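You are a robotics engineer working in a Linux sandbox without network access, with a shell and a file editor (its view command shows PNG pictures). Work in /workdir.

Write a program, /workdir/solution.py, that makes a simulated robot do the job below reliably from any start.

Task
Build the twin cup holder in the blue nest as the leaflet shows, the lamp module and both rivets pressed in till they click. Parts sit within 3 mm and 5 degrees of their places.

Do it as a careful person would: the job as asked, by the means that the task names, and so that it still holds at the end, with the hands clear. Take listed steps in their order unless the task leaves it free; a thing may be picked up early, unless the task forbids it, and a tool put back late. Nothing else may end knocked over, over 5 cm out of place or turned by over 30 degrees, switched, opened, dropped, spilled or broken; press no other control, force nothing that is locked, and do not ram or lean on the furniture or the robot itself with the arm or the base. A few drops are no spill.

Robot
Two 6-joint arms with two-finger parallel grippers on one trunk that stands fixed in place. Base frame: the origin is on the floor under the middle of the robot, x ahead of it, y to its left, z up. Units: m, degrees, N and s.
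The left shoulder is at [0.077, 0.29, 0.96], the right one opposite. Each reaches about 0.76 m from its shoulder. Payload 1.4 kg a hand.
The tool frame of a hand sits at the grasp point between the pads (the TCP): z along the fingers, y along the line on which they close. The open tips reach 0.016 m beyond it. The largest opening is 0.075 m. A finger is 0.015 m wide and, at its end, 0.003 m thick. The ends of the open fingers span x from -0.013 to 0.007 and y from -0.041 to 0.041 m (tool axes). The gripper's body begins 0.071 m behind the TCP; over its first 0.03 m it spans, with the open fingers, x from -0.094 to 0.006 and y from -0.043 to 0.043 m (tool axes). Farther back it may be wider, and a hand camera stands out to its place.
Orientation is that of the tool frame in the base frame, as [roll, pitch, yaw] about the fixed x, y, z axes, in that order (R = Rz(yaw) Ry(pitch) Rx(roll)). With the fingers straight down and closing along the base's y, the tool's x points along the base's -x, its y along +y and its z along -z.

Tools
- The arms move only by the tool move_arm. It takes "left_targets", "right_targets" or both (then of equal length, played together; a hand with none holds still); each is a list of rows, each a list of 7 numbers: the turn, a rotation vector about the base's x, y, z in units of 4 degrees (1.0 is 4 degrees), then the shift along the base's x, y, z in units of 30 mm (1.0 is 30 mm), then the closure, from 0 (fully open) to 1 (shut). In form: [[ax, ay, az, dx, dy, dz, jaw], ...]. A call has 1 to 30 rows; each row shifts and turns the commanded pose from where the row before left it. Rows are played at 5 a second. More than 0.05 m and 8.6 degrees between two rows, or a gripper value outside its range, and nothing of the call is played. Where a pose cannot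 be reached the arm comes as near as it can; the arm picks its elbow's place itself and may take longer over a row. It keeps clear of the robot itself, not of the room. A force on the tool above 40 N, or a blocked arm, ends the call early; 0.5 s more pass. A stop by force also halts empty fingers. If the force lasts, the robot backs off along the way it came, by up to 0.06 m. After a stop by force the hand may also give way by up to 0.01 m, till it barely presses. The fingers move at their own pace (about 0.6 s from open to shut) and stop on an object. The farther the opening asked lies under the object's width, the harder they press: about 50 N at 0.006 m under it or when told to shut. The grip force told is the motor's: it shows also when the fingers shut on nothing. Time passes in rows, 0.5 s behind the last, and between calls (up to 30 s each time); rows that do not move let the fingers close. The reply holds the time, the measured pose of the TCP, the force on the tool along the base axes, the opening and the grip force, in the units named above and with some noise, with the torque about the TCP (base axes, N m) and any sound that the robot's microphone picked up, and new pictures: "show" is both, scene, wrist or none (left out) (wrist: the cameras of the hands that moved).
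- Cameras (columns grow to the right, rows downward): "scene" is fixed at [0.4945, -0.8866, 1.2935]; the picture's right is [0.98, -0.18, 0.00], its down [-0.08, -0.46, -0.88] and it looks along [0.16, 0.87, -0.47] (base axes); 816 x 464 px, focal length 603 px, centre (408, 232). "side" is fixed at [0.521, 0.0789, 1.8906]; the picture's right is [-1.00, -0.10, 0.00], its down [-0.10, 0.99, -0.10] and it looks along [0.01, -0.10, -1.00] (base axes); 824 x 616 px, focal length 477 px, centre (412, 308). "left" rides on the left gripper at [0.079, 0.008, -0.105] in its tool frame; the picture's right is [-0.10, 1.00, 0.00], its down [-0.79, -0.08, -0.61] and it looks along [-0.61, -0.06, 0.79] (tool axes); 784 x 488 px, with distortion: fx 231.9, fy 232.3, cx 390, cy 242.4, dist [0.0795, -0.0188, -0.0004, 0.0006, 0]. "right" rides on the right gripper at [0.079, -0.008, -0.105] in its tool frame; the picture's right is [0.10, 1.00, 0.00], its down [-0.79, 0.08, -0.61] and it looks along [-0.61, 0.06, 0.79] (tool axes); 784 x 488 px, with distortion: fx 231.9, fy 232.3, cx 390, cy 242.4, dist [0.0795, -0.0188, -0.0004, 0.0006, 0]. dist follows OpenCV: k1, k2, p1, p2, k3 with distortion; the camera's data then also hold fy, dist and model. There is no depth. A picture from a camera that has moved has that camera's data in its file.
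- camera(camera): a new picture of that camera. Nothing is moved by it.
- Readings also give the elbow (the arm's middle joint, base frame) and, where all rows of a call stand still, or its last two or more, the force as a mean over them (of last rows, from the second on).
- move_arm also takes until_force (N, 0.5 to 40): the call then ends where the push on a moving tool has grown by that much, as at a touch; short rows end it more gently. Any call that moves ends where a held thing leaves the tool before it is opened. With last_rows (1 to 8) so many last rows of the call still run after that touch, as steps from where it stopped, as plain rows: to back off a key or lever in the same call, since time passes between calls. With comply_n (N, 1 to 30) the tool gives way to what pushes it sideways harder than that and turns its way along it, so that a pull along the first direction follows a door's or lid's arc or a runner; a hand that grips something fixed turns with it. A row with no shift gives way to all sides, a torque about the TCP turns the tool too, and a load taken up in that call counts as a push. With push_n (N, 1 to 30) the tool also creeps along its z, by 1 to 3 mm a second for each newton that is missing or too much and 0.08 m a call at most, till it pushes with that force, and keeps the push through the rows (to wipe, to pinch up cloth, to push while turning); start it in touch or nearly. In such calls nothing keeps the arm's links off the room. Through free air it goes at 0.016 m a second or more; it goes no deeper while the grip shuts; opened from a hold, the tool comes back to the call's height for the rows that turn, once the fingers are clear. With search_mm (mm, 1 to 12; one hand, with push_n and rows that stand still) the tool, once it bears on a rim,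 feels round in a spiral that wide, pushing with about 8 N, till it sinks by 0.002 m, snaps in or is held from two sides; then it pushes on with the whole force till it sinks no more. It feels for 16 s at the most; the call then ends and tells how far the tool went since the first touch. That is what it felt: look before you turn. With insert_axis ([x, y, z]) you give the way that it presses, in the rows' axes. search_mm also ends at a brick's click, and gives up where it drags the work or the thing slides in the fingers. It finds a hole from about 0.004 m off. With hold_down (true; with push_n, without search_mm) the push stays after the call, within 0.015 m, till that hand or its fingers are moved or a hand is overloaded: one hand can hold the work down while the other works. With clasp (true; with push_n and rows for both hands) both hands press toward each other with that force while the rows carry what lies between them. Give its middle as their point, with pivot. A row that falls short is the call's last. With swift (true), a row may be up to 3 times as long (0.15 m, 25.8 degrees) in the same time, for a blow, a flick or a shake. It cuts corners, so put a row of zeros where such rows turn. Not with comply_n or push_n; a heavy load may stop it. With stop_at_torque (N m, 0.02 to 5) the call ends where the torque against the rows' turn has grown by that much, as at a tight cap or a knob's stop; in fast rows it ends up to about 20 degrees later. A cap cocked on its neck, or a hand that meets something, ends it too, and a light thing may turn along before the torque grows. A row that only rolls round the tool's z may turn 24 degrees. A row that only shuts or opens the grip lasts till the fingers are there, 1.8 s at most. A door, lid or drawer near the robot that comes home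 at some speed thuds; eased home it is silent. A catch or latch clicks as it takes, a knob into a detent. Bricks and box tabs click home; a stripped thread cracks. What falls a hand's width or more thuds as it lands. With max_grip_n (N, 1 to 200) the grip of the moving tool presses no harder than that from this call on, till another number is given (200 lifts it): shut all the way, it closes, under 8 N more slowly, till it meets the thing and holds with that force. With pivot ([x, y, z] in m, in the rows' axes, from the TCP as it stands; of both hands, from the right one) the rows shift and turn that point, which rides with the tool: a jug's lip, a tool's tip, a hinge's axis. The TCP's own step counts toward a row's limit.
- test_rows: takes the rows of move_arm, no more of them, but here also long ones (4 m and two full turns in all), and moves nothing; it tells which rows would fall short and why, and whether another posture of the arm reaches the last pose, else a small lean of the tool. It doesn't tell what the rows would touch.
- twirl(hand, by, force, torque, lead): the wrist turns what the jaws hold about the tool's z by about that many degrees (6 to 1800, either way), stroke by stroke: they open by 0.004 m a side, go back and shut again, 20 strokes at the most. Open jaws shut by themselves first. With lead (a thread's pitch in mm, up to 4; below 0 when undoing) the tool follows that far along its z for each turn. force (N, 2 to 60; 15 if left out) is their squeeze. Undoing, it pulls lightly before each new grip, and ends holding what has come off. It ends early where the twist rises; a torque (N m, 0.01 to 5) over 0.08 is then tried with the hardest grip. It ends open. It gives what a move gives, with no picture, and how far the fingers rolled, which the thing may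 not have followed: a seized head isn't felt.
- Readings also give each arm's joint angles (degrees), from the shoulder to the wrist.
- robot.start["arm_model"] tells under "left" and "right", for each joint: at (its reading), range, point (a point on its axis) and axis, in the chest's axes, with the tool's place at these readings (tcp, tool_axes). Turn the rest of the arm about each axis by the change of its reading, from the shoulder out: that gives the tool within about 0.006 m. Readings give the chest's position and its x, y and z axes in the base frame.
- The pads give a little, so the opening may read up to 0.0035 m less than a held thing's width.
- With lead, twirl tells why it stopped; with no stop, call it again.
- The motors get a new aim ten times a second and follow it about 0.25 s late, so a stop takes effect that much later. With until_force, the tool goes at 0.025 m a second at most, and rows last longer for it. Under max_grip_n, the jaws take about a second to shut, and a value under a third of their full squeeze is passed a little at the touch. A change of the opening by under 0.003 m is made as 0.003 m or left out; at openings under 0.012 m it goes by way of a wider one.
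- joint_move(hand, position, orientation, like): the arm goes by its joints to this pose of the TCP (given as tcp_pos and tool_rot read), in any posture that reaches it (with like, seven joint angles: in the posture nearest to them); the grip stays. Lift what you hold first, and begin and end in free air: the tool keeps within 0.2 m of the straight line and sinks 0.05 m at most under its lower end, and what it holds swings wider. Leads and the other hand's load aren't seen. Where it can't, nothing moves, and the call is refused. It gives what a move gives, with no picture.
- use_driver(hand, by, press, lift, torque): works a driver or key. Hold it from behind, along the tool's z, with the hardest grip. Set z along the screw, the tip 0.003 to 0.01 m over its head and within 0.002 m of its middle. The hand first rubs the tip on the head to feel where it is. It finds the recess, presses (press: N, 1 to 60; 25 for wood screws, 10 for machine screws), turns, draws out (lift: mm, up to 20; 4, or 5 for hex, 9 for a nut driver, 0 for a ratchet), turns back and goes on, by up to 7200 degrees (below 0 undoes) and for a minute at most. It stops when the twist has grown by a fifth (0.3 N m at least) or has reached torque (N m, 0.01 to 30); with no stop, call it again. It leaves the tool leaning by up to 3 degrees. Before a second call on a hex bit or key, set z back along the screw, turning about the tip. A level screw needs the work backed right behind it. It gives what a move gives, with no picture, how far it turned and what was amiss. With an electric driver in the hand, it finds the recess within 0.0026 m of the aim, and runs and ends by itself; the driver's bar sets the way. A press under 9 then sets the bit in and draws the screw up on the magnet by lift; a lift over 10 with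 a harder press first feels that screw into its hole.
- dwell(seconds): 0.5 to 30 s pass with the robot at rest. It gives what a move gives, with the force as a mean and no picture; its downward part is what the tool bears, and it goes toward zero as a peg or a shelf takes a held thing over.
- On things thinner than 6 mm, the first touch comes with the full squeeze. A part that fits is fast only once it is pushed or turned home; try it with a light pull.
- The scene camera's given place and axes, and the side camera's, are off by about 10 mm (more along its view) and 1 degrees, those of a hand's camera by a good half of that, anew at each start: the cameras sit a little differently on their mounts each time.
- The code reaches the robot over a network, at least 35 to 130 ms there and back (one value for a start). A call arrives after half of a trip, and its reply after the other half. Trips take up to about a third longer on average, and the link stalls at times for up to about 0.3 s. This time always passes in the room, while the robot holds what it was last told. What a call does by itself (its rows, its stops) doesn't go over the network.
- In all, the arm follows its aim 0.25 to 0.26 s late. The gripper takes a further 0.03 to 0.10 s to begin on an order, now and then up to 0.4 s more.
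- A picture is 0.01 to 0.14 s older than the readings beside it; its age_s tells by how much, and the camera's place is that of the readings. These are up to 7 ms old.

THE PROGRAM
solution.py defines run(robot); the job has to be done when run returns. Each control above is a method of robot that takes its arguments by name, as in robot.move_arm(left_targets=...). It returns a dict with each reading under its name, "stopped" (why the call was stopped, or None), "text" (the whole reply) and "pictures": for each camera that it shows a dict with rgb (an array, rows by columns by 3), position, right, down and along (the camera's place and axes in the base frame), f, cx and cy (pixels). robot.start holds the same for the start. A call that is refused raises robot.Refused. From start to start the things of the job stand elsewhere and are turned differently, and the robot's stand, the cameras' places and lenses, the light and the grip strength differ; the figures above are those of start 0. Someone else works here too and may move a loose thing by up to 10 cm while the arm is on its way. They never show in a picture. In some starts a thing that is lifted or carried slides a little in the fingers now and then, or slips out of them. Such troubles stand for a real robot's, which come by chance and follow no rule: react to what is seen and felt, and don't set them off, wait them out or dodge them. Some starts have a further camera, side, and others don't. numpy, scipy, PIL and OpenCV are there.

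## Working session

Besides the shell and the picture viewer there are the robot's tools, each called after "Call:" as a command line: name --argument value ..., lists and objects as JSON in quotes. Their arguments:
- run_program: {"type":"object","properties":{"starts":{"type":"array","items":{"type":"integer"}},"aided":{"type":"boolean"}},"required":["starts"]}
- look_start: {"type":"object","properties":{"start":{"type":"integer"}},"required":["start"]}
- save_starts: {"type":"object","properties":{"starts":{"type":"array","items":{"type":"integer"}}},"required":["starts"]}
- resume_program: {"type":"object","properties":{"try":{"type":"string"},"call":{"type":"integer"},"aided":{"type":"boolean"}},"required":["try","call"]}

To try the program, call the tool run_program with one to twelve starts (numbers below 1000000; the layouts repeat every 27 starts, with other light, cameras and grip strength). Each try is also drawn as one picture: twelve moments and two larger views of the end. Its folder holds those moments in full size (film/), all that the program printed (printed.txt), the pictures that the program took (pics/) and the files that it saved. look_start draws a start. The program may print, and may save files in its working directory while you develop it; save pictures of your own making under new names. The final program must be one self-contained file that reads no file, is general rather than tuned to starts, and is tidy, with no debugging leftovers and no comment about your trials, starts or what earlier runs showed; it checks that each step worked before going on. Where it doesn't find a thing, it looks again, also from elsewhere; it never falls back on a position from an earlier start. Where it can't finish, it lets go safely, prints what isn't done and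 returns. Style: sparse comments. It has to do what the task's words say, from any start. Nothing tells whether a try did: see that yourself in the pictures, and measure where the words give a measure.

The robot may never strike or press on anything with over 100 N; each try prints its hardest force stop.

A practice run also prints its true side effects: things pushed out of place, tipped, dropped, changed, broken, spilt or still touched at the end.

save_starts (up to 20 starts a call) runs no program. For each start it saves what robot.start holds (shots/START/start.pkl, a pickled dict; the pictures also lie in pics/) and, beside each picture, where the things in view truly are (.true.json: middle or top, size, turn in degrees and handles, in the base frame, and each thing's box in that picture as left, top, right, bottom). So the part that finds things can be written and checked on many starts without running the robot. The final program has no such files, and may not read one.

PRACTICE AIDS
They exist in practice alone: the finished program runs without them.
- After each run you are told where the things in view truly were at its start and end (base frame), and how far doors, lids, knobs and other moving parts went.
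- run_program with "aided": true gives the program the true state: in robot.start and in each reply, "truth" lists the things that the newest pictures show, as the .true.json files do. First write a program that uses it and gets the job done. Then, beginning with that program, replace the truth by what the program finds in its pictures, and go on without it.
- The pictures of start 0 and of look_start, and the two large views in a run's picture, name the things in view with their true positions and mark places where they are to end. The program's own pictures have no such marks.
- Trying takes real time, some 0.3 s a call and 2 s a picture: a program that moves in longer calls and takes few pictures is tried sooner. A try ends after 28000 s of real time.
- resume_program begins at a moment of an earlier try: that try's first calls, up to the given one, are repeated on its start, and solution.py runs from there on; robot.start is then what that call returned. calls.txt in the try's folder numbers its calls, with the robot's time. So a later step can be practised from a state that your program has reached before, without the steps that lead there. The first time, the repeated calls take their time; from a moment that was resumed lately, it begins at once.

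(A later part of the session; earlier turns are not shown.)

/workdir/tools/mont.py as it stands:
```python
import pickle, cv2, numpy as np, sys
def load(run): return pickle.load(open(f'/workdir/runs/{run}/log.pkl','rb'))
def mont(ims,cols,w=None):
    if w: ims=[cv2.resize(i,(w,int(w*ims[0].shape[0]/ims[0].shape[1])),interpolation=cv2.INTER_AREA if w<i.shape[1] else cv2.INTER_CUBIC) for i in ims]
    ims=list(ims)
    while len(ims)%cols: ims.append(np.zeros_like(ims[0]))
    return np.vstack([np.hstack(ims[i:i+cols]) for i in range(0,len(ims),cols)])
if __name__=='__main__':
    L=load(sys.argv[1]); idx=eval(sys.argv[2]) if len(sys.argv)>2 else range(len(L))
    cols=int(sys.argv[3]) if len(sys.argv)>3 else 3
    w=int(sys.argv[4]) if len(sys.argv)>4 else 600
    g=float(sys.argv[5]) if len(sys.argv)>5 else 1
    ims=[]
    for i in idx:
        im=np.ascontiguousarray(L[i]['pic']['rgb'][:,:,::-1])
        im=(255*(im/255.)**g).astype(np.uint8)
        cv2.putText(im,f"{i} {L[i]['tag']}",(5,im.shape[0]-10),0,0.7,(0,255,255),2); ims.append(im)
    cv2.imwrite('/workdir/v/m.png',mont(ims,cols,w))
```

```bash
cd /workdir; wc -l src/*.py dev/*.py; cat src/a_geom.py src/b_models.py
```

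```text
  152 src/a_geom.py
  133 src/b_models.py
  278 src/c_vision.py
  159 src/d_arm.py
  150 src/e_cell.py
   30 dev/base0.py
   25 dev/base1.py
   31 dev/base2.py
   14 dev/ex1.py
   22 dev/ex2.py
   17 dev/ex3.py
   28 dev/ex4.py
   33 dev/ex5.py
   31 dev/ex6.py
   67 dev/harness.py
   33 dev/kin.py
   64 dev/pmodels.py
    8 dev/t1.py
   23 dev/t2.py
 1298 total
"""Builds the twin cup holder: parts are found by fitting their shapes to the hand cameras' pictures."""
import cv2
import numpy as np
from scipy.spatial import ConvexHull
from scipy.spatial.transform import Rotation

MM = 1e-3
DEG = np.pi / 180


def pose(p=(0, 0, 0), turn=(0, 0, 0)):
    """4x4 pose from a place and a rotation vector in radians."""
    T = np.eye(4)
    T[:3, :3] = Rotation.from_rotvec(turn).as_matrix()
    T[:3, 3] = p
    return T


def place(x=0.0, y=0.0, z=0.0, yaw=0.0):
    """Upright pose from millimetres and degrees."""
    return pose(np.array([x, y, z]) * MM, (0, 0, yaw * DEG))


def inv(T):
    out = np.eye(4)
    out[:3, :3] = T[:3, :3].T
    out[:3, 3] = -T[:3, :3].T @ T[:3, 3]
    return out


def raised(T, height):
    return place(z=height) @ T


def apply(T, points):
    return np.asarray(points) @ T[:3, :3].T + T[:3, 3]


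def turn_of(R):
    return Rotation.from_matrix(R[:3, :3]).as_rotvec()


def twist(T):
    return np.r_[T[:3, 3], turn_of(T)]


def yaw_of(T):
    return np.arctan2(T[1, 0], T[0, 0]) / DEG


def lean_of(T):
    return np.arccos(np.clip(T[2, 2], -1, 1)) / DEG


def adjoint(T):
    R = T[:3, :3]
    return np.block([[R, np.cross(T[:3, 3], R.T).T], [np.zeros((3, 3)), R]])


def norm(v):
    return np.linalg.norm(v, axis=-1)


def unit(v):
    return v / np.maximum(norm(v), 1e-12)[..., None]


def spread(shift, turn):
    """Covariance of a pose from standard deviations in millimetres and degrees."""
    return np.diag(np.r_[np.broadcast_to(shift, 3) * MM, np.broadcast_to(turn, 3) * DEG] ** 2)


class Mesh:
    """Coloured triangles of a part, entered in millimetres."""

    def __init__(self):
        self.V, self.F, self.colour, self.at = np.zeros((0, 3)), [], [], np.eye(4)

    def add(self, points, faces, colour):
        self.F += [[i + len(self.V) for i in f] for f in faces]
        self.colour += [colour] * len(faces)
        self.V = np.vstack([self.V, apply(self.at, np.asarray(points, float) * MM)])

    def hull(self, points, colour):
        points = np.asarray(points, float)
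        hull = ConvexHull(points)
        a, b, c = points[hull.simplices].transpose(1, 0, 2)
        flipped = (np.cross(b - a, c - a) * hull.equations[:, :3]).sum(1) < 0
        self.add(points, [f[::-1] if k else f for f, k in zip(hull.simplices, flipped)], colour)

    def block(self, levels, colour):
        """Convex solid through rectangles (x0, x1, y0, y1, z)."""
        self.hull([(x, y, z) for x0, x1, y0, y1, z in levels for x in (x0, x1) for y in (y0, y1)], colour)

    def box(self, x0, x1, y0, y1, z0, z1, colour):
        self.block([(x0, x1, y0, y1, z0), (x0, x1, y0, y1, z1)], colour)

    def loft(self, rings, colour, closed=True):
        """Skin over counter-clockwise rings, listed up the outside and down the inside."""
        m, n = len(rings), len(rings[0])
        faces = []
        for k in range(m):
            for i in range(n if closed else n - 1):
                a, b, c, d = k * n + i, k * n + (i + 1) % n, (k + 1) % m * n + (i + 1) % n, (k + 1) % m * n + i
                faces += [(a, b, c), (a, c, d)]
        if not closed:
            for k in range(1, m - 1):
                faces += [(0, k * n, k * n + n), (n - 1, k * n + 2 * n - 1, k * n + n - 1)]
        self.add(np.vstack(rings), faces, colour)

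    def lathe(self, profile, colour, x=0.0, y=0.0, n=20, arc=None):
        a = np.arange(n) * 2 * np.pi / n if arc is None else np.linspace(arc[0], arc[1], n) * DEG
        self.loft([np.c_[x + r * np.cos(a), y + r * np.sin(a), np.full(n, z)] for r, z in profile],
                  colour, arc is None)

    def done(self):
        """Finds the face normals, and the edges with the normals on either side."""
        F, colour = np.array(self.F), np.array(self.colour, float)
        a, b, c = self.V[F].transpose(1, 0, 2)
        N = np.cross(b - a, c - a)
        keep = norm(N) > 1e-11
        self.F, self.colour, self.N = F[keep], colour[keep], unit(N[keep])
        sides = {}
        for k, f in enumerate(self.F):
            for i in range(3):
                sides.setdefault((min(f[i - 1], f[i]), max(f[i - 1], f[i])), []).append(k)
        edges = np.array([(*e, *ks) for e, ks in sides.items() if len(ks) == 2])
        bend = (self.N[edges[:, 2]] * self.N[edges[:, 3]]).sum(1)
        self.edges, self.sharp = edges[bend < 0.9999], bend[bend < 0.9999] < 0.88
        return self


class Node:
    """A frame that rides on its parent and may have a shape."""

    def __init__(self, name, parent=None, local=None, mesh=None):
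        self.name, self.parent, self.mesh = name, parent, mesh
        self.local = np.eye(4) if local is None else local

    @property
    def T(self):
        return self.local if self.parent is None else self.parent.T @ self.local

    def lineage(self):
        return [self] + ([] if self.parent is None else self.parent.lineage())

    def pose_in(self, other):
        return inv(other.T) @ self.T

    def hang_on(self, parent):
        self.local = self.T if parent is None else self.pose_in(parent)
        self.parent = parent


# Shapes in millimetres: x points away from the robot, y along the holder, z up from the face a part rests on.
TABLE_Z = 0.74
TRAY_TOP, TRAY_FRONT, TRAY_BACK, TRAY_SIDE = 22, -252, 64, 130
NEST_X, NEST_Y, NEST_TOP, RECESS_R, RECESS_Z = 62, 125, 18, 43.1, 10
WELL_Y, WELL_R, WALL_R, FLOOR_Z, RIM_Z = 56, 39.1, 42.65, 4, 57.8
POCKET_R, POCKET_Z, POCKET_ANGLES = 48.4, 23, (90, 210, 330)
BOSS_X, POST_Z, PLATE_THICK = 38, 67.2, 8

WOOD, WALL, TRAY, BLUE = (185, 150, 112), (100, 90, 80), (118, 124, 113), (20, 70, 160)
BLACK, GREY, WHITE, RUBBER = (40, 40, 41), (148, 143, 141), (222, 215, 210), (94, 91, 90)
ORANGE, GREEN, STEEL = (175, 68, 34), (64, 134, 76), (64, 60, 56)


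def rounded(x0, x1, y0, y1, r):
    a = np.linspace(0, 90, 5) * DEG
    corners = ((x1 - r, y1 - r), (x0 + r, y1 - r), (x0 + r, y0 + r), (x1 - r, y0 + r))
    return [(x + r * np.cos(b), y + r * np.sin(b)) for k, (x, y) in enumerate(corners) for b in a + k * np.pi / 2]


def twin_slab(half_x, half_y, corner, levels, hole, colour):
    """Slab with a hole of the given (radius, z) profile at each well."""
    a = np.linspace(0, 90, 7) * DEG
    side = [(half_x, y) for y in np.linspace(0, half_y - corner, 8)[:-1]]
    side += list(zip(half_x - corner + corner * np.cos(a), half_y - corner + corner * np.sin(a)))
    edge = np.array([(x, 0) for x in np.linspace(-half_x, half_x, 12)[1:-1]] + side
                    + [(x, half_y) for x in np.linspace(half_x - corner, corner - half_x, 8)[1:-1]]
                    + [(-x, y) for x, y in side[::-1]])
    b = np.arctan2(-WELL_Y, edge[0, 0]) + np.arange(len(edge)) * 2 * np.pi / len(edge)
    mesh = Mesh()
    for yaw in (0, 180):
        mesh.at = place(yaw=yaw)
        mesh.loft([np.c_[edge, np.full(len(b), z)] for z in levels]
                  + [np.c_[r * np.cos(b), WELL_Y + r * np.sin(b), np.full(len(b), z)] for r, z in hole], colour)
    return mesh


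def tray_mesh():
    mesh = Mesh()
    mesh.hull([(x, y, z) for x, y in rounded(TRAY_FRONT, TRAY_BACK, -TRAY_SIDE, TRAY_SIDE, 6)
               for z in (-TRAY_TOP, 0)], TRAY)
    for y in (-42, -6):
        mesh.box(-179, -89, y - 2.5, y + 2.5, 0, 7, TRAY)
    return mesh.done()


def nest_mesh():
    hole = [(RECESS_R + 1.5, NEST_TOP), (RECESS_R, NEST_TOP - 1.5), (RECESS_R, RECESS_Z), (0, RECESS_Z), (0, 3)]
    return twin_slab(NEST_X, NEST_Y, 0.01, (3, NEST_TOP), hole, BLUE).done()


def housing_mesh():
    mesh = Mesh()
    for yaw in (0, 180):
        for angle in POCKET_ANGLES:
            mesh.at = place(yaw=yaw) @ place(y=WELL_Y, yaw=angle)
            mesh.lathe([(WALL_R, 30), (WALL_R, RIM_Z), (WELL_R, RIM_Z), (WELL_R, 30)], BLACK, n=11, arc=(9.5, 110.5))
            mesh.box(54.1, 56.9, -13.4, 13.4, POCKET_Z - 2, RIM_Z, BLACK)
            mesh.box(WELL_R + 1, 56.9, -13.4, 13.4, POCKET_Z - 2, POCKET_Z, BLACK)
            for s in (-1, 1):
                mesh.box(WELL_R - 0.5, 56.9, s * 10.6, s * 13.4, POCKET_Z - 2, RIM_Z, BLACK)
        mesh.at = place(yaw=yaw)
        mesh.lathe([(0, 0), (WALL_R, 0), (WALL_R, 30), (WELL_R, 30), (WELL_R, FLOOR_Z), (0, FLOOR_Z)],
                   BLACK, y=WELL_Y, n=36)
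        mesh.box(9.35, 47, -13.9, 13.9, 40, RIM_Z, BLACK)
        mesh.box(-9.35, 9.35, 5.33, 13.9, 40, RIM_Z, BLACK)
        mesh.lathe([(6.85, RIM_Z), (6.85, POST_Z), (3.2, POST_Z), (3.2, RIM_Z)], BLACK, x=BOSS_X, n=14)
        for x in (-43, 43):
            mesh.lathe([(0, 30), (4.9, 30), (4.9, POST_Z), (0, POST_Z)], BLACK, x=x, y=97.1, n=12)
        mesh.lathe([(0, POST_Z), (2.4, POST_Z), (2.4, 71.5), (1.2, 73), (0, 73)], BLACK, x=-43, y=97.1, n=10)
    mesh.box(-9.35, 9.35, -5.33, 5.33, 40, 45, BLACK)
    return mesh.done()


def mat_mesh():
    mesh = Mesh()
    mesh.lathe([(0, 0), (37.5, 0), (37.5, 4.1), (0, 4.1)], RUBBER, n=48)
    mesh.box(20.3, 24.7, -7.5, 7.5, 4.1, 23.4, RUBBER)
    return mesh.done()


def finger_mesh():
    mesh = Mesh()
    mesh.block([(-3.5, 3.5, -8.4, 8.4, 0), (-5, 5, -10, 10, 1.6), (-5, 5, -10, 10, 42.5), (-3.5, 3.5, -8.4, 8.4, 44.1)],
               GREY)
    mesh.hull([(-x, y, z) for y in (-5.4, 5.4) for x, z in ((5, 8), (17.1, 21.7), (9.2, 32), (5, 32))], ORANGE)
    return mesh.done()


def lamp_mesh():
    mesh = Mesh()
    mesh.box(-13.85, 13.85, -8.8, 8.8, 0, 9.4, GREEN)
    mesh.block([(-7.5, 7.5, -3.5, 3.5, -12), (-8.8, 8.8, -4.8, 4.8, -10.5), (-8.8, 8.8, -4.8, 4.8, 0)], BLACK)
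    return mesh.done()


def ring_mesh():
    mesh = Mesh()
    mesh.lathe([(42.65, 0), (42.65, 8.8), (39, 8.8), (39, 0)], WHITE, n=48)
    return mesh.done()


def plate_mesh():
    hole = [(40.6, PLATE_THICK), (39.5, PLATE_THICK - 1.1), (39.5, 0)]
    mesh = twin_slab(61, 119, 20.4, (0, PLATE_THICK), hole, WHITE)
    for x in (-BOSS_X, BOSS_X):
        mesh.lathe([(0, PLATE_THICK), (4.6, PLATE_THICK), (4.6, PLATE_THICK + 0.05), (0, PLATE_THICK + 0.05)],
                   STEEL, x=x, n=14)
    return mesh.done()


def rivet_mesh():
    mesh = Mesh()
    mesh.lathe([(0, -18), (1.8, -18), (3, -16), (3, 0), (8, 0), (8, 9.1), (6.9, 10.2), (0, 10.2)], BLACK)
    return mesh.done()


def jaw_mesh(side):
    """One finger of a gripper in tool axes, its pad at y = 0."""
    sections = ((-60, -66, 3.5, 26.4), (-48.7, -56.8, 3.16, 23.2), (-33.7, -43, 2.29, 16.95), (-17.7, -29.5, 1.27, 10),
                (-5.7, -23.8, 0.56, 6.38), (4.3, -14.6, 0.05, 4.85), (16, -4.6, 0.1, 2.75))
    rings = [np.array([(back, inner, z), (6.4, inner, z), (6.4, outer, z), (back, inner + 1, z)])[::side] * [1, side, 1]
             for z, back, inner, outer in sections]
    mesh = Mesh()
    mesh.loft([np.tile(rings[0].mean(0), (4, 1))] + rings + [np.tile(rings[-1].mean(0), (4, 1))], STEEL)
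    return mesh.done()


def palm_mesh():
    mesh = Mesh()
    mesh.box(-94, 9, -66, 66, -190, -50, STEEL)
    return mesh.done()
```

```bash
cd /workdir; cat src/c_vision.py
```

```text
class View:
    """One picture with its lens; `node` is the frame of its camera."""

    def __init__(self, picture, node):
        self.node = node
        self.rgb = picture["rgb"]
        self.image = cv2.GaussianBlur(self.rgb.astype(np.float32), (0, 0), 0.6)
        self.f = np.array([picture["f"], picture.get("fy", picture["f"])], float)
        self.centre = np.array([picture["cx"], picture["cy"]], float) - 0.5
        self.dist = np.array(picture.get("dist", np.zeros(5)), float)
        self.size = np.array(self.rgb.shape[1::-1])

    def project(self, X):
        """Pixels of points in the camera's frame; far off for those outside the view."""
        x, y = np.moveaxis(X[..., :2] / np.maximum(X[..., 2:], 1e-4), -1, 0)
        k1, k2, p1, p2, k3 = self.dist
        r2 = np.minimum(x * x + y * y, 4.5)
        s = 1 + r2 * (k1 + r2 * (k2 + r2 * k3))
        return np.stack([x * s + 2 * p1 * x * y * (r2 < 4.5) + p2 * (r2 + 2 * x * x) * (r2 < 4.5),
                         y * s + 2 * p2 * x * y * (r2 < 4.5) + p1 * (r2 + 2 * y * y) * (r2 < 4.5)],
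                        -1) * self.f + self.centre

    def slope(self, X):
        """Change of the pixel with the point, as (points, 2, 3)."""
        uv = self.project(X)
        return np.stack([(self.project(X + e) - uv) * 1e6 for e in np.eye(3) * 1e-6], -1)

    def rays(self, uv):
        K = np.array([[self.f[0], 0, self.centre[0]], [0, self.f[1], self.centre[1]], [0, 0, 1]])
        flat = cv2.undistortPoints(np.asarray(uv, float).reshape(-1, 1, 2), K, self.dist)[:, 0]
        return np.c_[flat, np.ones(len(flat))]

    def inside(self, uv, margin=3):
        return ((uv > margin) & (uv < self.size - 1 - margin)).all(-1)

    def colours(self, uv):
        uv = uv.astype(np.float32)
        return cv2.remap(self.image, uv[..., 0], uv[..., 1], cv2.INTER_CUBIC, borderMode=cv2.BORDER_REPLICATE)


class Caster:
    """Casts a camera's rays at the modelled bodies."""

    def __init__(self, view, bodies):
        self.camera = view.node.T
        corners, colours, owners = [], [], []
        for k, body in enumerate(bodies):
            mesh, T = body.mesh, body.T
            tri = apply(inv(self.camera) @ T, mesh.V)[mesh.F]
            front = (np.linalg.det(tri) < -1e-15) & (tri[:, :, 2].max(1) > 0.005)
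            light = 0.36 + 0.64 * np.clip(mesh.N[front] @ T[2, :3], -0.2, 1)
            corners.append(tri[front])
            colours.append(mesh.colour[front] * light[:, None])
            owners.append(np.full(front.sum(), k))
        tri, self.colour, self.owner = np.vstack(corners), np.vstack(colours), np.concatenate(owners)
        self.solve = np.linalg.inv(tri.transpose(0, 2, 1))
        flat = tri[:, :, :2] / np.maximum(tri[:, :, 2:], 1e-4)
        behind = (tri[:, :, 2].min(1) < 0.005)[:, None]
        self.low, self.high = np.where(behind, -9, flat.min(1)), np.where(behind, 9, flat.max(1))

    def __call__(self, rays):
        """Depth, expected colour and body index (-1 for none) along each ray."""
        rays = rays / rays[:, 2:]
        nearness, face = np.zeros(len(rays)), np.full(len(rays), -1)
        cell = np.floor(rays[:, :2] * 6).astype(int) @ [1000, 1]
        for c in np.unique(cell):
            i = np.flatnonzero(cell == c)
            near = np.flatnonzero(((self.low <= rays[i, :2].max(0)) & (self.high >= rays[i, :2].min(0))).all(1))
            if len(near):
                a, b, c = (rays[i] @ self.solve[near, k].T for k in range(3))
                w = (a + b + c) * ((a >= 0) & (b >= 0) & (c >= 0))
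                nearness[i] = w.max(1)
                face[i] = np.where(nearness[i] > 0, near[w.argmax(1)], -1)
        way = rays @ self.camera[:3, :3].T
        reach = (TABLE_Z - self.camera[2, 3]) / np.minimum(way[:, 2], -1e-6)
        colour = np.where((reach * norm(way) < 2.0)[:, None], WOOD, WALL).astype(float)
        face[(nearness * reach < 1) & (reach > 0)] = -1
        colour[face >= 0] = self.colour[face[face >= 0]]
        return 1 / np.maximum(nearness, 1e-3), colour, np.where(face >= 0, self.owner[face], -1)


class Outline:
    """Points on the visible edges of the wanted bodies, with the colours expected on both sides."""

    def __init__(self, view, bodies, wanted, gap=3.0):
        self.view, self.bodies = view, wanted
        to_camera = inv(view.node.T)
        found = []
        for k, body in enumerate(wanted):
            mesh, T = body.mesh, to_camera @ body.T
            V, N = apply(T, mesh.V), mesh.N @ T[:3, :3].T
            a, b, f, g = mesh.edges.T
            one, two = (N[f] * V[a]).sum(1) < 0, (N[g] * V[a]).sum(1) < 0
            use = np.flatnonzero((one != two) | (one & mesh.sharp))
            a, b = a[use], b[use]
            span = norm(np.cross(unit(V[a]), unit(V[b]))) + 2.0 * ((V[a] * V[b]).sum(1) < 0)
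            count = np.floor(span * view.f[0] * 1.2 / gap + 0.6).astype(int)
            edge = np.repeat(np.arange(len(a)), count)
            t = ((np.arange(len(edge)) - np.repeat(np.cumsum(count) - count, count) + 0.5) / count[edge])[:, None]
            a, b = a[edge], b[edge]
            found.append(np.c_[V[a] * (1 - t) + V[b] * t, unit(V[b] - V[a]), mesh.V[a] * (1 - t) + mesh.V[b] * t,
                               np.full(len(a), k), a, b, t])
        found = np.vstack(found)
        found = found[(found[:, 2] > 0.015) & view.inside(view.project(found[:, :3]))]
        cast = Caster(view, bodies)
        found = found[cast(found[:, :3])[0] > found[:, 2] - 0.4 * MM]
        X = found[:, :3]
        slope = view.slope(X)
        along = unit(np.einsum("nij,nj->ni", slope, found[:, 3:6]))
        normal = np.c_[-along[:, 1], along[:, 0]]
        step = np.c_[np.linalg.solve(slope[:, :, :2], normal[:, :, None])[:, :, 0], np.zeros(len(X))]
        far_a, near_a, near_b, far_b = np.split(cast(np.vstack([X + s * step for s in (-2.2, -0.6, 0.6, 2.2)]))[1], 4)
        contrast = norm(near_b - near_a)
        crowded = (norm(far_a - near_a) + norm(far_b - near_b)) / np.maximum(contrast, 1)
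        keep = contrast > 0.2 * np.maximum(norm(near_a), norm(near_b))
        self.point, self.body, self.source = found[keep, 6:9], found[keep, 9].astype(int), found[keep, 10:]
        self.normal, self.before, self.after = normal[keep], near_a[keep], near_b[keep]
        self.trust = 1 / (1 + 2 * crowded[keep] ** 2)

    def world(self):
        T = np.array([body.T for body in self.bodies])[self.body]
        return np.einsum("nij,nj->ni", T[:, :3, :3], self.point) + T[:, :3, 3]

    def pixels(self):
        return self.view.project(apply(inv(self.view.node.T), self.world()))

    def response(self, offsets):
        """How well each offset along the normals looks like the expected edge (0 to 1), and the gradient there."""
        line = self.pixels()[:, None] + self.normal[:, None] * offsets[None, :, None]
        side = (self.normal[:, ::-1] * [0.7, -0.7])[:, None]
        profile = (self.view.colours(line + side) + self.view.colours(line - side)) / 2
        n = max(1, int(round(1.5 / (offsets[1] - offsets[0]))))
        padded = np.pad(profile, ((0, 0), (n, n), (0, 0)), mode="edge")
        before, after = padded[:, :-2 * n], padded[:, 2 * n:]
        expected = unit(self.after - self.before)[:, None]
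        rise = ((after - before) * expected).sum(-1)
        level = np.maximum(norm(after), norm(before)) + 12
        wanted = norm(self.after - self.before) / (np.maximum(norm(self.after), norm(self.before)) + 12)
        strength = np.clip(rise / level / (0.5 * wanted[:, None]), 0, 1)
        hue = sum(norm(seen / (norm(seen)[..., None] + 25) - (due / (norm(due)[:, None] + 25))[:, None]
                       * (norm(seen) / (norm(seen) + 25) * (norm(due)[:, None] + 25) / norm(due)[:, None])[..., None])
                  ** 2 for seen, due in ((before, self.before), (after, self.after)))
        gradient = np.gradient((profile * expected).sum(-1), axis=1)
        return strength * (rise / (norm(after - before) + 1)).clip(0) ** 2 / (1 + hue / 0.04), gradient

    def match(self, reach):
        """Looks along the normals for the edges; sets where each was seen and its weight."""
        if not len(self.point):
            self.seen, self.quality, self.offset = np.zeros((0, 2)), np.zeros(0), np.zeros(0)
            return
        offsets = np.arange(-reach - 2, reach + 2.01, 0.5)
        score, g = self.response(offsets)
        peak = np.zeros(g.shape, bool)
        peak[:, 1:-1] = (g[:, 1:-1] > g[:, :-2]) & (g[:, 1:-1] >= g[:, 2:])
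        score = score * (peak & (np.abs(offsets) <= reach))
        rows = np.arange(len(g))
        best = (score * np.exp(-(offsets / reach) ** 2)).argmax(1).clip(1, len(offsets) - 2)
        a, b, c = g[rows, best - 1], g[rows, best], g[rows, best + 1]
        self.offset = offsets[best] + 0.25 * ((a - c) / np.minimum(a - 2 * b + c, -1e-6)).clip(-1, 1)
        self.seen = self.pixels() + self.normal * self.offset[:, None]
        self.quality = np.where(score[rows, best] > 0.15, score[rows, best], 0)

    def residual(self):
        return ((self.seen - self.pixels()) * self.normal).sum(1)

    def normal_equations(self, scale):
        """Information matrix and gradient for the twists of the bodies, each in its own frame."""
        camera, r = self.view.node.T, self.residual()
        push = np.einsum("ni,nij->nj", self.normal, self.view.slope(apply(inv(camera), self.world()))) @ camera[:3, :3].T
        weight = self.quality * self.trust / (1 + (r / scale) ** 2) ** 2 / (1 + 0.3 * scale ** 2)
        H, g = np.zeros((6 * len(self.bodies),) * 2), np.zeros(6 * len(self.bodies))
        for k, body in enumerate(self.bodies):
            mine, slot = self.body == k, slice(6 * k, 6 * k + 6)
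            along = push[mine] @ body.T[:3, :3]
            J = np.c_[along, np.cross(self.point[mine], along)]
            H[slot, slot], g[slot] = J.T @ (J * weight[mine, None]), J.T @ (weight * r)[mine]
        return H, g

    def agreement(self, *bodies):
        """Count of the bodies' expected edge points, and the share of them that was seen in place."""
        mine = np.isin(self.body, [k for k, body in enumerate(self.bodies) if body in bodies])
        hit = (self.quality > 0.2) & (np.abs(self.residual()) < 1.0)
        return self.trust[mine].sum(), self.trust[mine & hit].sum() / (self.trust[mine].sum() + 1e-9)


class Belief:
    """Joint Gaussian estimate of all uncertain frames: joint offsets, camera mounts, trays and parts."""

    def __init__(self):
        self.slots, self.cov, self.bodies = {}, np.zeros((0, 0)), []

    def node(self, name, parent=None, local=None, cov=None, mesh=None):
        node = Node(name, parent, local, mesh)
        if mesh is not None:
            self.bodies.append(node)
        if cov is not None:
            self.slots[node] = slice(len(self.cov), len(self.cov) + 6)
            self.cov = np.pad(self.cov, (0, 6))
            self.loosen(node, cov)
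        return node

    def loosen(self, node, cov):
        self.cov[self.slots[node], self.slots[node]] += cov

    def reset(self, node, cov):
        self.cov[self.slots[node]] = self.cov[:, self.slots[node]] = 0
        self.loosen(node, cov)

    def state(self):
        return [node.local for node in self.slots], self.cov.copy()

    def restore(self, state):
        for node, local in zip(self.slots, state[0]):
            node.local = local
        self.cov = state[1].copy()

    def lever(self, body, camera):
        """How the body's pose, as the camera sees it, changes with the state."""
        A, to_body = np.zeros((6, len(self.cov))), inv(body.T)
        for sign, frame in ((1, body), (-1, camera)):
            for node in frame.lineage():
                if node in self.slots:
                    A[:, self.slots[node]] += sign * adjoint(to_body @ node.T)
        return A

    def fuse(self, view, wanted, reaches=(8, 5, 3, 2, 1.5)):
        """Corrects the estimate till the wanted bodies' outlines lie on the picture's edges."""
        means, drawn = self.state()[0], None
        for reach in reaches:
            if drawn is None or (len(drawn) and np.percentile(norm(outline.pixels() - drawn), 95) > 1.5):
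                outline = Outline(view, self.bodies, wanted)
                drawn = outline.pixels()
            outline.match(reach)
            A = np.vstack([self.lever(body, view.node) for body in wanted])
            gain, shift = self.cov @ A.T, np.concatenate([twist(inv(m) @ n.local) for n, m in zip(self.slots, means)])
            for _ in range(3):
                H, g = outline.normal_equations(0.3 * reach)
                mix = np.linalg.inv(np.eye(len(H)) + H @ A @ gain)
                shift = gain @ mix @ (g + H @ A @ shift)
                for (node, slot), mean in zip(self.slots.items(), means):
                    node.local = mean @ pose(shift[slot][:3], shift[slot][3:])
        self.cov = self.cov - gain @ mix @ H @ gain.T
        self.cov = (self.cov + self.cov.T) / 2
        return outline

    def sweep(self, view, wanted, node, trials, blur=2):
        """Moves the node by that trial pose (in its own frame) at which most edges fit; returns their share."""
        outline = Outline(view, self.bodies, wanted, gap=4.0)
        if len(outline.point) < 8:
            return 0.0
        use = slice(None, None, len(outline.point) // 300 + 1)
        X, normal, trust = outline.world()[use], outline.normal[use], outline.trust[use]
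        expected = unit(outline.after - outline.before)[use].astype(np.float32)
        moves = node.T @ trials @ inv(node.T)
        moves = inv(view.node.T) @ (np.linalg.inv(moves) if node in view.node.lineage() else moves)
        soft, scores = cv2.GaussianBlur(view.image, (0, 0), blur), []
        for some in np.array_split(moves.astype(np.float32), len(moves) // 1000 + 1):
            uv = view.project(X.astype(np.float32) @ some[:, :3, :3].transpose(0, 2, 1) + some[:, None, :3, 3])
            before, after = (cv2.remap(soft, (uv + s * normal).astype(np.float32), None, cv2.INTER_LINEAR)
                             for s in (-blur, blur))
            rise = ((after - before) * expected).sum(-1)
            fit = np.tanh(4 * rise / (np.maximum(norm(after), norm(before)) + 20)) * np.abs(rise) / (norm(after - before) + 1)
            scores.append((fit * view.inside(uv)) @ trust)
        scores = np.concatenate(scores)
        node.local = node.local @ trials[scores.argmax()]
        return scores.max() / trust.sum()


def grid(**axes):
    """Trial poses over the named axes (x, y, z in mm; roll, pitch, yaw in degrees), each as (limit, step)."""
    values = [np.arange(-axes[k][0], axes[k][0] + 1e-6, axes[k][1]) if k in axes else [0.0]
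              for k in ("x", "y", "z", "roll", "pitch", "yaw")]
    values = np.stack(np.meshgrid(*values), -1).reshape(-1, 6)
    trials = np.tile(np.eye(4), (len(values), 1, 1))
    trials[:, :3, :3], trials[:, :3, 3] = Rotation.from_rotvec(values[:, 3:] * DEG).as_matrix(), values[:, :3] * MM
    return trials
```

```bash
cd /workdir; cat src/d_arm.py src/e_cell.py dev/harness.py dev/t2.py mk.sh
```

```text
PAD = np.array([0, 0, 11]) * MM
# The joints stick, so every fine pose is approached with each joint running the same way.
SENSE = np.array([1, 1, 1, -1, 1, 1])
RUN_UP = np.array([1.8, 1.0, 1.6, 1.2, 2.0, 2.2])
LAG = np.array([0.27, 0.65, 0.45, 0.67, 0.51, 0.59])
CLEAR_Z = 0.85


def tool_pose(point, azimuth, tilt):
    """Tool pose with the pads at the point (mm), the fingers leaning by tilt towards the azimuth."""
    return place(*point, azimuth) @ pose(turn=(0, np.pi - tilt * DEG, 0)) @ pose(-PAD)


def spin(angles):
    T = np.tile(np.eye(4), (len(angles), 1, 1))
    T[:, 0, 0] = T[:, 1, 1] = np.cos(angles * DEG)
    T[:, 1, 0] = np.sin(angles * DEG)
    T[:, 0, 1] = -T[:, 1, 0]
    return T


class Hand:
    """One arm: its kinematics with their learnt errors, and the rows waiting to be played."""

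    def __init__(self, name, start, belief):
        self.name, self.belief, self.side = name, belief, 1 if name == "left" else -1
        model, chest = start["arm_model"][name], np.array(start["chest position"])
        self.joints = np.flatnonzero(norm(np.array(model["axis"])) > 0.5)
        self.zero, self.range = np.array(model["at"])[self.joints], np.array(model["range"])[self.joints]
        frames = [pose(chest + model["point"][k], Rotation.align_vectors([model["axis"][k]], [[0, 0, 1]])[0].as_rotvec())
                  for k in self.joints]
        frames.append(pose(chest + model["tcp"], turn_of(np.array(model["tool_axes"]).T)))
        self.links = [inv(a) @ b for a, b in zip([np.eye(4)] + frames, frames)]
        self.bones, self.errors = [Node("bone")], []
        for _ in self.joints:
            self.errors.append(belief.node("joint", self.bones[-1], cov=spread(0.3, (0.05, 0.05, 2.0))))
            self.bones.append(Node("bone", self.errors[-1]))
        self.tool = belief.node("tool", self.bones[-1], cov=spread(1, 0.2))
        self.grip = belief.node("grip", self.tool, pose(PAD), spread(0, 0))
        self.jaws = [belief.node("jaw", self.tool, mesh=jaw_mesh(s)) for s in (1, -1)]
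        belief.node("palm", self.tool, mesh=palm_mesh())
        self.read(start)
        picture = start["pictures"][name]
        mount = pose(picture["position"], turn_of(np.array([picture[k] for k in ("right", "down", "along")]).T))
        self.camera = belief.node("camera", self.tool, inv(self.reading) @ mount, spread(5, 0.4))
        self.aim, self.last, self.lead = self.reading, self.q, SENSE * LAG
        self.rows, self.closure, self.held, self.goal = [], 1 - self.gap / 75, None, None

    def read(self, reply):
        self.reading = pose(reply[self.name + "_tcp_pos"],
                            Rotation.from_euler("xyz", reply[self.name + "_tool_rot"], degrees=True).as_rotvec())
        self.q = self.solve([self.reading], np.array(reply[self.name + "_joint angles"])[self.joints], True)[0][0]
        self.gap, self.force = reply[self.name + "_finger_gap"] / MM, np.array(reply[self.name + "_ft_force"])
        for bone, turn, link in zip(self.bones, spin(np.r_[0, self.q - self.zero]), self.links):
            bone.local = turn @ link
        for jaw, s in zip(self.jaws, (1, -1)):
            jaw.local = place(y=s * self.gap / 2)

    def forward(self, q, as_read=False):
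        """Tool poses and Jacobians for rows of joint readings: the true ones, or those the robot would tell."""
        links = self.links if as_read else [a @ e.local for a, e in zip(self.links, self.errors + [self.tool])]
        T, frames = np.tile(links[0], (len(q), 1, 1)), []
        for angles, link in zip((q - self.zero).T, links[1:]):
            frames.append(T)
            T = T @ spin(angles) @ link
        axes, points = (np.stack([F[:, :3, k] for F in frames], -1) for k in (2, 3))
        return T, np.concatenate([np.cross(axes, T[:, :3, 3:] - points, axis=1), axes], 1)

    def solve(self, poses, seed=(0, 40, 80, 30, 90, 0), as_read=False):
        """Joint readings for the tool poses, and how far (m) each stays off."""
        poses, weight = np.array(poses), np.array([1, 1, 1, 0.2, 0.2, 0.2])
        q = np.zeros((len(poses), 6)) + seed
        low = np.maximum(self.range[:, 0], [-180, -180, 20, -180, -180, -180])
        for _ in range(40):
            T, J = self.forward(q, as_read)
            turn = Rotation.from_matrix(poses[:, :3, :3] @ T[:, :3, :3].transpose(0, 2, 1)).as_rotvec()
            error, J = np.c_[poses[:, :3, 3] - T[:, :3, 3], turn] * weight, J * weight[:, None]
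            if norm(error).max() < 2e-6:
                break
            across = J.transpose(0, 2, 1)
            step = np.linalg.solve(across @ J + 1e-5 * np.eye(6), across @ error[:, :, None])[:, :, 0] / DEG
            q = np.clip(q + step / np.maximum(1, np.abs(step).max(1) / 20)[:, None], low, self.range[:, 1])
        return q, norm(error)

    def room(self, poses):
        """Degrees left to the nearest joint limit or to a stretched elbow at each pose."""
        q, off = self.solve(poses)
        room = np.minimum(q - self.range[:, 0], self.range[:, 1] - q).min(1)
        return np.minimum(room, (q[:, 2] - 34) / 1.5) - off / MM

    def queue(self, joints):
        for q, T in zip(joints, self.forward(np.array(joints), True)[0]):
            turn, shift = turn_of(T @ inv(self.aim)) / (4 * DEG), (T[:3, 3] - self.aim[:3, 3]) / (30 * MM)
            parts = int(max(norm(turn) / 2.1, norm(shift) / 1.6)) + 1
            self.rows += [[*map(float, np.r_[turn, shift] / parts), float(self.closure)]] * parts
            self.aim, self.last = T, q

    def pause(self, rows=1):
        self.queue([self.last] * rows)

    def open_to(self, gap):
        self.closure = np.clip(1 - gap / 75, 0, 1)

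    def steps(self, a, b, step):
        return int(max(norm(b[:3, 3] - a[:3, 3]) / (step * MM), norm(turn_of(b @ inv(a))) / (7.5 * DEG))) + 1

    def slide(self, goal, step=15):
        """Straight move from the commanded pose."""
        here = self.forward([self.last - self.lead])[0][0]
        shift, turn = goal[:3, 3] - here[:3, 3], turn_of(goal @ inv(here))
        path = [pose(here[:3, 3] + t * shift, t * turn) @ pose(turn=turn_of(here))
                for t in np.linspace(0, 1, self.steps(here, goal, step) + 1)[1:]]
        self.queue(self.solve(path, self.last)[0] + self.lead)

    def hang(self):
        """How far the fingers or what they hold reach below the tool point."""
        if self.held is None:
            return 0.02
        return max(0.02, self.tool.T[2, 3] - apply(self.held.T, self.held.mesh.V)[:, 2].min())

    def travel(self, goal, floor=CLEAR_Z):
        """Goes up, across above the floor and down to the goal."""
        self.tool.local, self.goal = np.eye(4), None
        self.belief.reset(self.tool, spread((1.2, 1.2, 1.2), 0.25))
        level = floor + self.hang()
        here = self.forward([self.last - self.lead])[0][0]
        if here[2, 3] < level:
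            self.slide(raised(here, (level - here[2, 3]) / MM), 22)
            self.pause()
        over = raised(goal, max(0, level - goal[2, 3]) / MM)
        a, b = self.last - self.lead, self.solve([over])[0][0]
        count = max(self.steps(here, over, 40), int(np.abs(b - a).max() / 9) + 1)
        seeds = a + np.linspace(0, 1, count + 1)[1:, None] * (b - a)
        path = self.forward(seeds)[0]
        path[:, 2, 3] = np.maximum(path[:, 2, 3], level)
        self.queue(self.solve(path, seeds)[0] + self.lead)
        if over[2, 3] > goal[2, 3] + 5 * MM:
            self.pause()
            self.slide(goal, 25)

    def settle(self, goal, height=22):
        """Comes down on the goal from above, the joints run up so that their lag is known."""
        heights = np.array([1, 1, 0.85, 0.6, 0.33, 0.14, 0.04, 0]) * height
        run_up = np.array([1, 1, 0.55, 0.22, 0.06, 0, 0, 0])[:, None] * RUN_UP * SENSE
        q = self.solve([raised(goal, h) for h in heights], self.last)[0]
        self.queue(q + self.lead - run_up)
        self.goal = q[-1]

    def learn(self):
        """Takes what the last approach fell short by into the lead."""
        if self.goal is not None:
            short = self.goal - self.q
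            self.lead = np.clip(self.lead + short * np.where(np.abs(short) > 0.3, 0.8, 0.5), -4, 4)
        self.goal = None

    def resync(self):
        self.rows, self.aim, self.last, self.goal = [], self.reading, self.q, None


class GiveUp(Exception):
    pass


FLAT = (1, 1, 0), (0, 0, 1)


def on_table(shift, turn):
    return spread(np.multiply(FLAT[0], shift), np.multiply(FLAT[1], turn))


class Cell:
    """The robot together with what it knows of the table."""

    def __init__(self, robot):
        self.robot, self.belief = robot, Belief()
        self.hands = [Hand(name, robot.start, self.belief) for name in ("left", "right")]
        self.nest = self.belief.node("nest", None, place(z=-500), spread(0, 0), nest_mesh())
        self.trays, self.kits = {}, {}
        for hand in self.hands:
            tray = self.trays[hand] = self.belief.node("tray", None, place(z=-500), spread(0, 0), tray_mesh())
            kit = [("mat", mat_mesh(), -134, 87, 0), ("ring", ring_mesh(), -134, -24, 7),
                   ("rivet", rivet_mesh(), -134, -110, 0)]
            kit += [("finger", finger_mesh(), -220, y, -10.3) for y in (-20, 35, 90)]
            kit += ([("housing", housing_mesh(), 0, 0, 0)] if hand.side > 0 else
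                    [("plate", plate_mesh(), 0, 0, 7), ("lamp", lamp_mesh(), -220, -85, 0)])
            self.kits[hand] = [self.belief.node(name, tray, place(*at), spread((0.5, 0.5, 0.2), (0.3, 0.3, 1)), mesh)
                               for name, mesh, *at in kit]

    def parts(self, name):
        return [body for body in self.belief.bodies if body.name == name]

    def play(self, show="none", **options):
        """Plays the waiting rows of both hands together; returns the last reply."""
        moving = [hand for hand in self.hands if hand.rows]
        while any(hand.rows for hand in moving):
            count, targets = min(30, max(len(hand.rows) for hand in moving)), {}
            for hand in moving:
                still = [[0.0] * 6 + [float(hand.closure)]] * count
                targets[hand.name + "_targets"], hand.rows = (hand.rows + still)[:count], hand.rows[count:]
            last = not any(hand.rows for hand in moving)
            reply = self.robot.move_arm(**targets, **options, show=show if last else "none")
            for hand in self.hands:
                hand.read(reply)
            if reply["stopped"]:
                for hand in moving:
                    hand.resync()
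        for hand in moving:
            hand.learn()
        return reply

    def picture(self, hand):
        """Plays what is waiting and takes a picture with this hand's camera."""
        if any(other.rows for other in self.hands if other is not hand):
            self.play()
        reply = self.play("wrist") if hand.rows else {"stopped": True}
        if reply["stopped"]:
            hand.pause()
            reply = self.play("wrist")
        self.belief.loosen(hand.tool, spread(0.5, 0.1))
        return View(reply["pictures"][hand.name], hand.camera)

    def around(self, base):
        """The base and all that stands on it."""
        return [body for body in self.belief.bodies if base in body.lineage()]

    def spots(self, view, mask, height):
        """Where the mask's patches lie on a level plane, with their pixel counts."""
        _, _, stats, centres = cv2.connectedComponentsWithStats(mask.astype(np.uint8))
        camera = view.node.T
        rays = view.rays(centres) @ camera[:3, :3].T
        points = camera[:3, 3] + rays * ((height - camera[2, 3]) / np.minimum(rays[:, 2:], -1e-3))
        keep = (points[:, 0] > 0.2) & (points[:, 0] < 0.82) & (stats[:, 4] >= 6) & (np.arange(len(points)) > 0)
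        return points[keep] / MM, stats[keep, 4]

    def find_camera(self, hand, view):
        """Finds how the camera sits on the hand from the fingers in its picture."""
        state = self.belief.state()
        self.belief.sweep(view, hand.jaws, hand.camera, grid(x=(15, 1.5), y=(16.5, 1.5), z=(15, 3)))
        if self.belief.fuse(view, hand.jaws, (5, 3, 2, 1.5)).agreement(*hand.jaws)[1] > 0.55:
            return True
        self.belief.restore(state)
        return False

    def find_tray(self, hand, view):
        """Finds the hand's tray by its row of three orange noses."""
        red, green, blue = view.image.transpose(2, 0, 1)
        noses, _ = self.spots(view, (red > 1.7 * green + 8) & (red > 2.2 * blue + 8), 0.776)
        noses, tray, state = noses[noses[:, 1] * hand.side > 0], self.trays[hand], self.belief.state()
        for a in noses:
            for b in noses:
                span, middle = b - a, (a + b) / 2
                if 85 < span[1] < 140 and abs(span[0]) < 45 and norm(noses - middle).min() < 9:
                    yaw = np.arctan2(-span[0], span[1]) / DEG
                    tray.local = place(*middle[:2], TABLE_Z / MM + TRAY_TOP, yaw) @ place(231, -35)
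                    self.belief.reset(tray, on_table(80, 10))
                    outline = self.belief.fuse(view, self.around(tray), (10, 14, 14, 10, 8, 5, 3, 2, 1.5))
                    if outline.agreement(*self.around(tray))[1] > 0.55:
                        return True
                    self.belief.restore(state)
        return False

    def find_nest(self, view):
        """Finds the blue nest, with whatever stands in it."""
        red, green, blue = view.image.transpose(2, 0, 1)
        patches, areas = self.spots(view, (blue > 1.6 * red + 8) & (blue > 1.15 * green), TABLE_Z + NEST_TOP * MM)
        near = np.abs(patches[:, 1]) < 300
        if not near.any() or areas[near].max() < 150:
            return False
        state, bodies = self.belief.state(), self.around(self.nest)
        self.nest.local = place(*patches[near][areas[near].argmax(), :2], TABLE_Z / MM, yaw_of(self.nest.T))
        self.belief.sweep(view, bodies, self.nest, grid(x=(60, 6), y=(72, 6), yaw=(32, 4)), 3)
        self.belief.sweep(view, bodies, self.nest, grid(x=(10, 2.5), y=(10, 2.5), yaw=(6, 1.5)))
        self.belief.reset(self.nest, on_table(20, 8))
        if self.belief.fuse(view, bodies).agreement(self.nest)[1] > 0.45:
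            return True
        self.belief.restore(state)
        return False

    def survey(self):
        """Finds the camera mounts, both trays and the nest, from further viewpoints where one is missed."""
        mounted, trays, nest_seen = set(), set(), False
        views = ((340, 230, 1010, 0, 20, 75), (400, 150, 960, -25, 35, 20), (380, 300, 980, 10, 15, 60),
                 (330, 120, 1000, -15, 25, 40), (420, 220, 950, -10, 25, 75), (300, 260, 960, 0, 10, 50))
        for k, (x, y, z, azimuth, tilt, gap) in enumerate(views):
            if k >= 2 and nest_seen and len(trays) == 2:
                return
            for hand in self.hands:
                hand.open_to(gap)
                hand.travel(tool_pose((x, hand.side * y, z), hand.side * azimuth, tilt))
                hand.pause(2)
            self.play()
            for hand in self.hands:
                view = self.picture(hand)
                if hand in mounted:
                    self.belief.fuse(view, hand.jaws, (2, 1.5))
                elif self.find_camera(hand, view):
                    mounted.add(hand)
                else:
                    continue
                if hand in trays:
                    self.belief.fuse(view, self.around(self.trays[hand]), (10, 8, 5, 3, 2, 1.5))
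                elif self.find_tray(hand, view):
                    trays.add(hand)
                if k >= 1 and hand in trays:
                    nest_seen = self.find_nest(view) or nest_seen
        if not nest_seen or len(trays) < 2:
            raise GiveUp("the nest and both trays were not found")


# ---- development harness
import os, pickle, time, io
np.set_printoptions(precision=2, suppress=True, linewidth=170)
DEV = dict(n=0, calls=0, t=0.0, robot=None, log=open('log.txt', 'w') if __name__ != 'offline' else None, save=True)
MESH = dict(tray=tray_mesh, nest=nest_mesh, housing=housing_mesh, mat=mat_mesh, finger=finger_mesh, lamp=lamp_mesh,
            ring=ring_mesh, plate=plate_mesh, rivet=rivet_mesh, palm=palm_mesh)
def say(*a):
    s = f"[{DEV['calls']} {DEV['t']:.0f}s] " + ' '.join(str(x) for x in a)
    if DEV['log']: DEV['log'].write(s + '\n'); DEV['log'].flush()
    else: print(s)
def tw(T): return twist(T) * np.r_[[1000] * 3, [1 / DEG] * 3]
class Pk(pickle.Pickler):
    def persistent_id(s, o):
        if isinstance(o, type) and globals().get(o.__name__) is o and o.__module__ == __name__: return ('c', o.__name__)
        if isinstance(o, Mesh): return ('m', None)
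        if o is DEV['robot'] and o is not None: return ('r', None)
class Upk(pickle.Unpickler):
    def persistent_load(s, p): return globals()[p[1]] if p[0] == 'c' else DEV['robot'] if p[0] == 'r' else 'mesh'
def dump(o, f):
    with open(f, 'wb') as h: Pk(h).dump(o)
def remesh(belief):
    made, k = {}, 0
    for b in belief.bodies:
        if b.name == 'jaw': b.mesh = jaw_mesh(1 - 2 * (k % 2)); k += 1
        else: b.mesh = made.setdefault(b.name, None) or made.__setitem__(b.name, MESH[b.name]()) or made[b.name]
def undump(f): return Upk(open(f, 'rb')).load()
class Proxy:
    def __init__(s, r): s.r, s.start, s.Refused = r, r.start, r.Refused
    def __getattr__(s, name):
        def f(**k):
            o = getattr(s.r, name)(**k); DEV['calls'] += 1; DEV['t'] = o.get('time', DEV['t'])
            if 'truth' in o: DEV['truth'] = o['truth']
            if o.get('stopped'): say('STOPPED', o['stopped'])
            extra = [l for l in o.get('text', '').split('\n') if not l.startswith(('left_', 'right_', 'time', 'chest', 'left joints', 'right joints')) and name != 'camera']
            if extra: say('TEXT', extra)
            DEV['last'] = o
            return o
        return f
def overlay(view, o, k=2):
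    im = (255 * (view.rgb[:340, :, ::-1] / 255.) ** .6).astype(np.uint8)
    im = cv2.resize(im, None, fx=k, fy=k, interpolation=cv2.INTER_CUBIC)
    ok = (o.quality > 0.2) & (np.abs(o.residual()) < 1)
    for (u, v), q in zip(o.pixels(), ok):
        cv2.circle(im, (int((u + .5) * k * 16 - 8), int((v + .5) * k * 16 - 8)), 11, (0, 255, 0) if q else (0, 0, 255), -1, cv2.LINE_AA, 4)
    return im
_fuse = Belief.fuse
def fuse(s, view, wanted, *a, **k):
    t = time.process_time(); DEV['n'] += 1; n = DEV['n']
    before = {b: b.pose_in(view.node) for b in wanted}
    if DEV['save']:
        os.makedirs('fit', exist_ok=True)
        image, rgb = view.image, view.rgb; view.image = view.rgb = None; view.call = DEV['calls']
        dump((s, view, wanted, a, k), f'fit/{n:03d}.pkl'); view.image, view.rgb = image, rgb
    o = _fuse(s, view, wanted, *a, **k)
    say('fit', n, '%.1fs' % (time.process_time() - t), ' '.join('%s:%d/%.2f/%.1f' % (b.name, *o.agreement(b), norm(tw(inv(before[b]) @ b.pose_in(view.node))[:3])) for b in wanted if o.agreement(b)[0] > 3))
    if DEV['save']: cv2.imwrite(f'fit/{n:03d}.jpg', overlay(view, o), [1, 88])
    return o
Belief.fuse = fuse
def truth(name): return [(t['centre'], t['yaw'] + 90, t['tilt']) for t in DEV.get('truth', []) if name in t['name']]
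def checkpoint(job, tag):
    os.makedirs('ck', exist_ok=True); dump(job, f"ck/{DEV['calls']:03d}_{tag}.pkl"); say('CHECKPOINT', tag)
def resume(path):
    job = undump(path); remesh(job.belief); DEV['calls'] = int(os.path.basename(path).split('_')[0]); return job
def begin(robot):
    DEV['robot'] = Proxy(robot); DEV['truth'] = robot.start.get('truth', []); return DEV['robot']
def run(robot):
    begin(robot);c = resume('/workdir/runs/010_start2/ck/006_survey.pkl')
    h=c.hands[1];rec=[]
    for hand in c.hands: hand.read(robot.start)
    K=np.array([80,80,80,10,10,10.])
    h.open_to(0)
    for tilt,az in((35,0),(15,50)):
        T=tool_pose((470,-60,748),az,tilt)
        h.travel(raised(T,30));c.play()
        for k in range(3):
            h.settle(raised(T,12));g=h.goal;c.play();say('settle',(h.q-g),tw(inv(raised(T,12))@h.tool.T),h.lead)
        h.slide(raised(T,-8),8);c.play();q0=h.q.copy();p0=h.tool.T[:3,3].copy()
        J=h.forward([q0])[1][0];tip=h.tool.T[:3,:3]@[.006,0,.016]
        for F in([0,0,-4],[0,0,-8],[0,0,-14],[0,0,-20],[6,0,-20],[-6,0,-20],[0,6,-20],[0,-6,-20],[0,0,-20],[0,0,-12],[0,0,-6]):
            F=np.array(F,float);q=q0+J.T@np.r_[F,np.cross(tip,F)]/K/DEG
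            h.queue(np.linspace(h.last,q,3)[1:]);h.pause(3);o=c.play()
            w=np.r_[o.get('right_mean force',h.force),o['right_torque']]
            rec.append((h.last-h.q,h.forward([h.q],True)[1][0].T@w));say(F,'read',w,'dq',h.last-h.q,'moved',(h.tool.T[:3,3]-p0)*1000)
        h.slide(raised(T,40),15);c.play()
    X=np.array([r[0] for r in rec])*DEG;Y=np.array([r[1] for r in rec])
    for j in range(6):
        k=np.polyfit(X[:,j],Y[:,j],1);say(j,k,np.std(Y[:,j]-np.polyval(k,X[:,j])).round(2))
    pickle.dump(rec,open('rec.pkl','wb'))
#!/bin/sh
# mk.sh [dev file]: builds solution.py
cd /workdir
if [ -n "$1" ]; then cat src/*.py dev/harness.py dev/$1.py > solution.py; else cat src/*.py > solution.py; fi
python3 -m py_compile solution.py
```

```bash
cd /workdir; cat tools/off.py tools/fm.py; ls shots | head -40
```

```text
import sys,glob,os
__name__='offline'
for f in sorted(glob.glob('/workdir/src/*.py'))+['/workdir/dev/harness.py']: exec(compile(open(f).read(),f,'exec'))
DEV['save']=False
def start(n): return pickle.load(open(f'/workdir/shots/{n}/start.pkl','rb'))
def mont(ims,cols,w=None):
    if w: ims=[cv2.resize(i,(w,int(w*ims[0].shape[0]/ims[0].shape[1])),interpolation=cv2.INTER_AREA if w<i.shape[1] else cv2.INTER_CUBIC) for i in ims]
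    ims=list(ims)
    while len(ims)%cols: ims.append(np.zeros_like(ims[0]))
    return np.vstack([np.hstack(ims[i:i+cols]) for i in range(0,len(ims),cols)])
class Fake:
    Refused=Exception
    def __init__(s,n): s.start=start(n)
# fm.py RUN "[fit numbers]" cols width [x0,y0,x1,y1]
import sys,cv2,glob,numpy as np
sys.path.insert(0,'/workdir/tools')
from mont import mont
run=glob.glob(f'/workdir/runs/{sys.argv[1]}*')[0];ims=[]
for n in eval(sys.argv[2]):
    im=cv2.imread(f'{run}/fit/{n:03d}.jpg')
    if len(sys.argv)>5: x0,y0,x1,y1=eval(sys.argv[5]);im=im[2*y0:2*y1,2*x0:2*x1].copy()
    cv2.putText(im,str(n),(5,28),0,1,(0,255,255),2);ims.append(im)
cv2.imwrite('/workdir/v/m.png',mont(ims,int(sys.argv[3]),int(sys.argv[4])))
0
1
10
11
12
13
14
15
16
17
18
19
2
20
21
22
23
24
25
26
27
28
29
3
4
5
6
7
8
9
```

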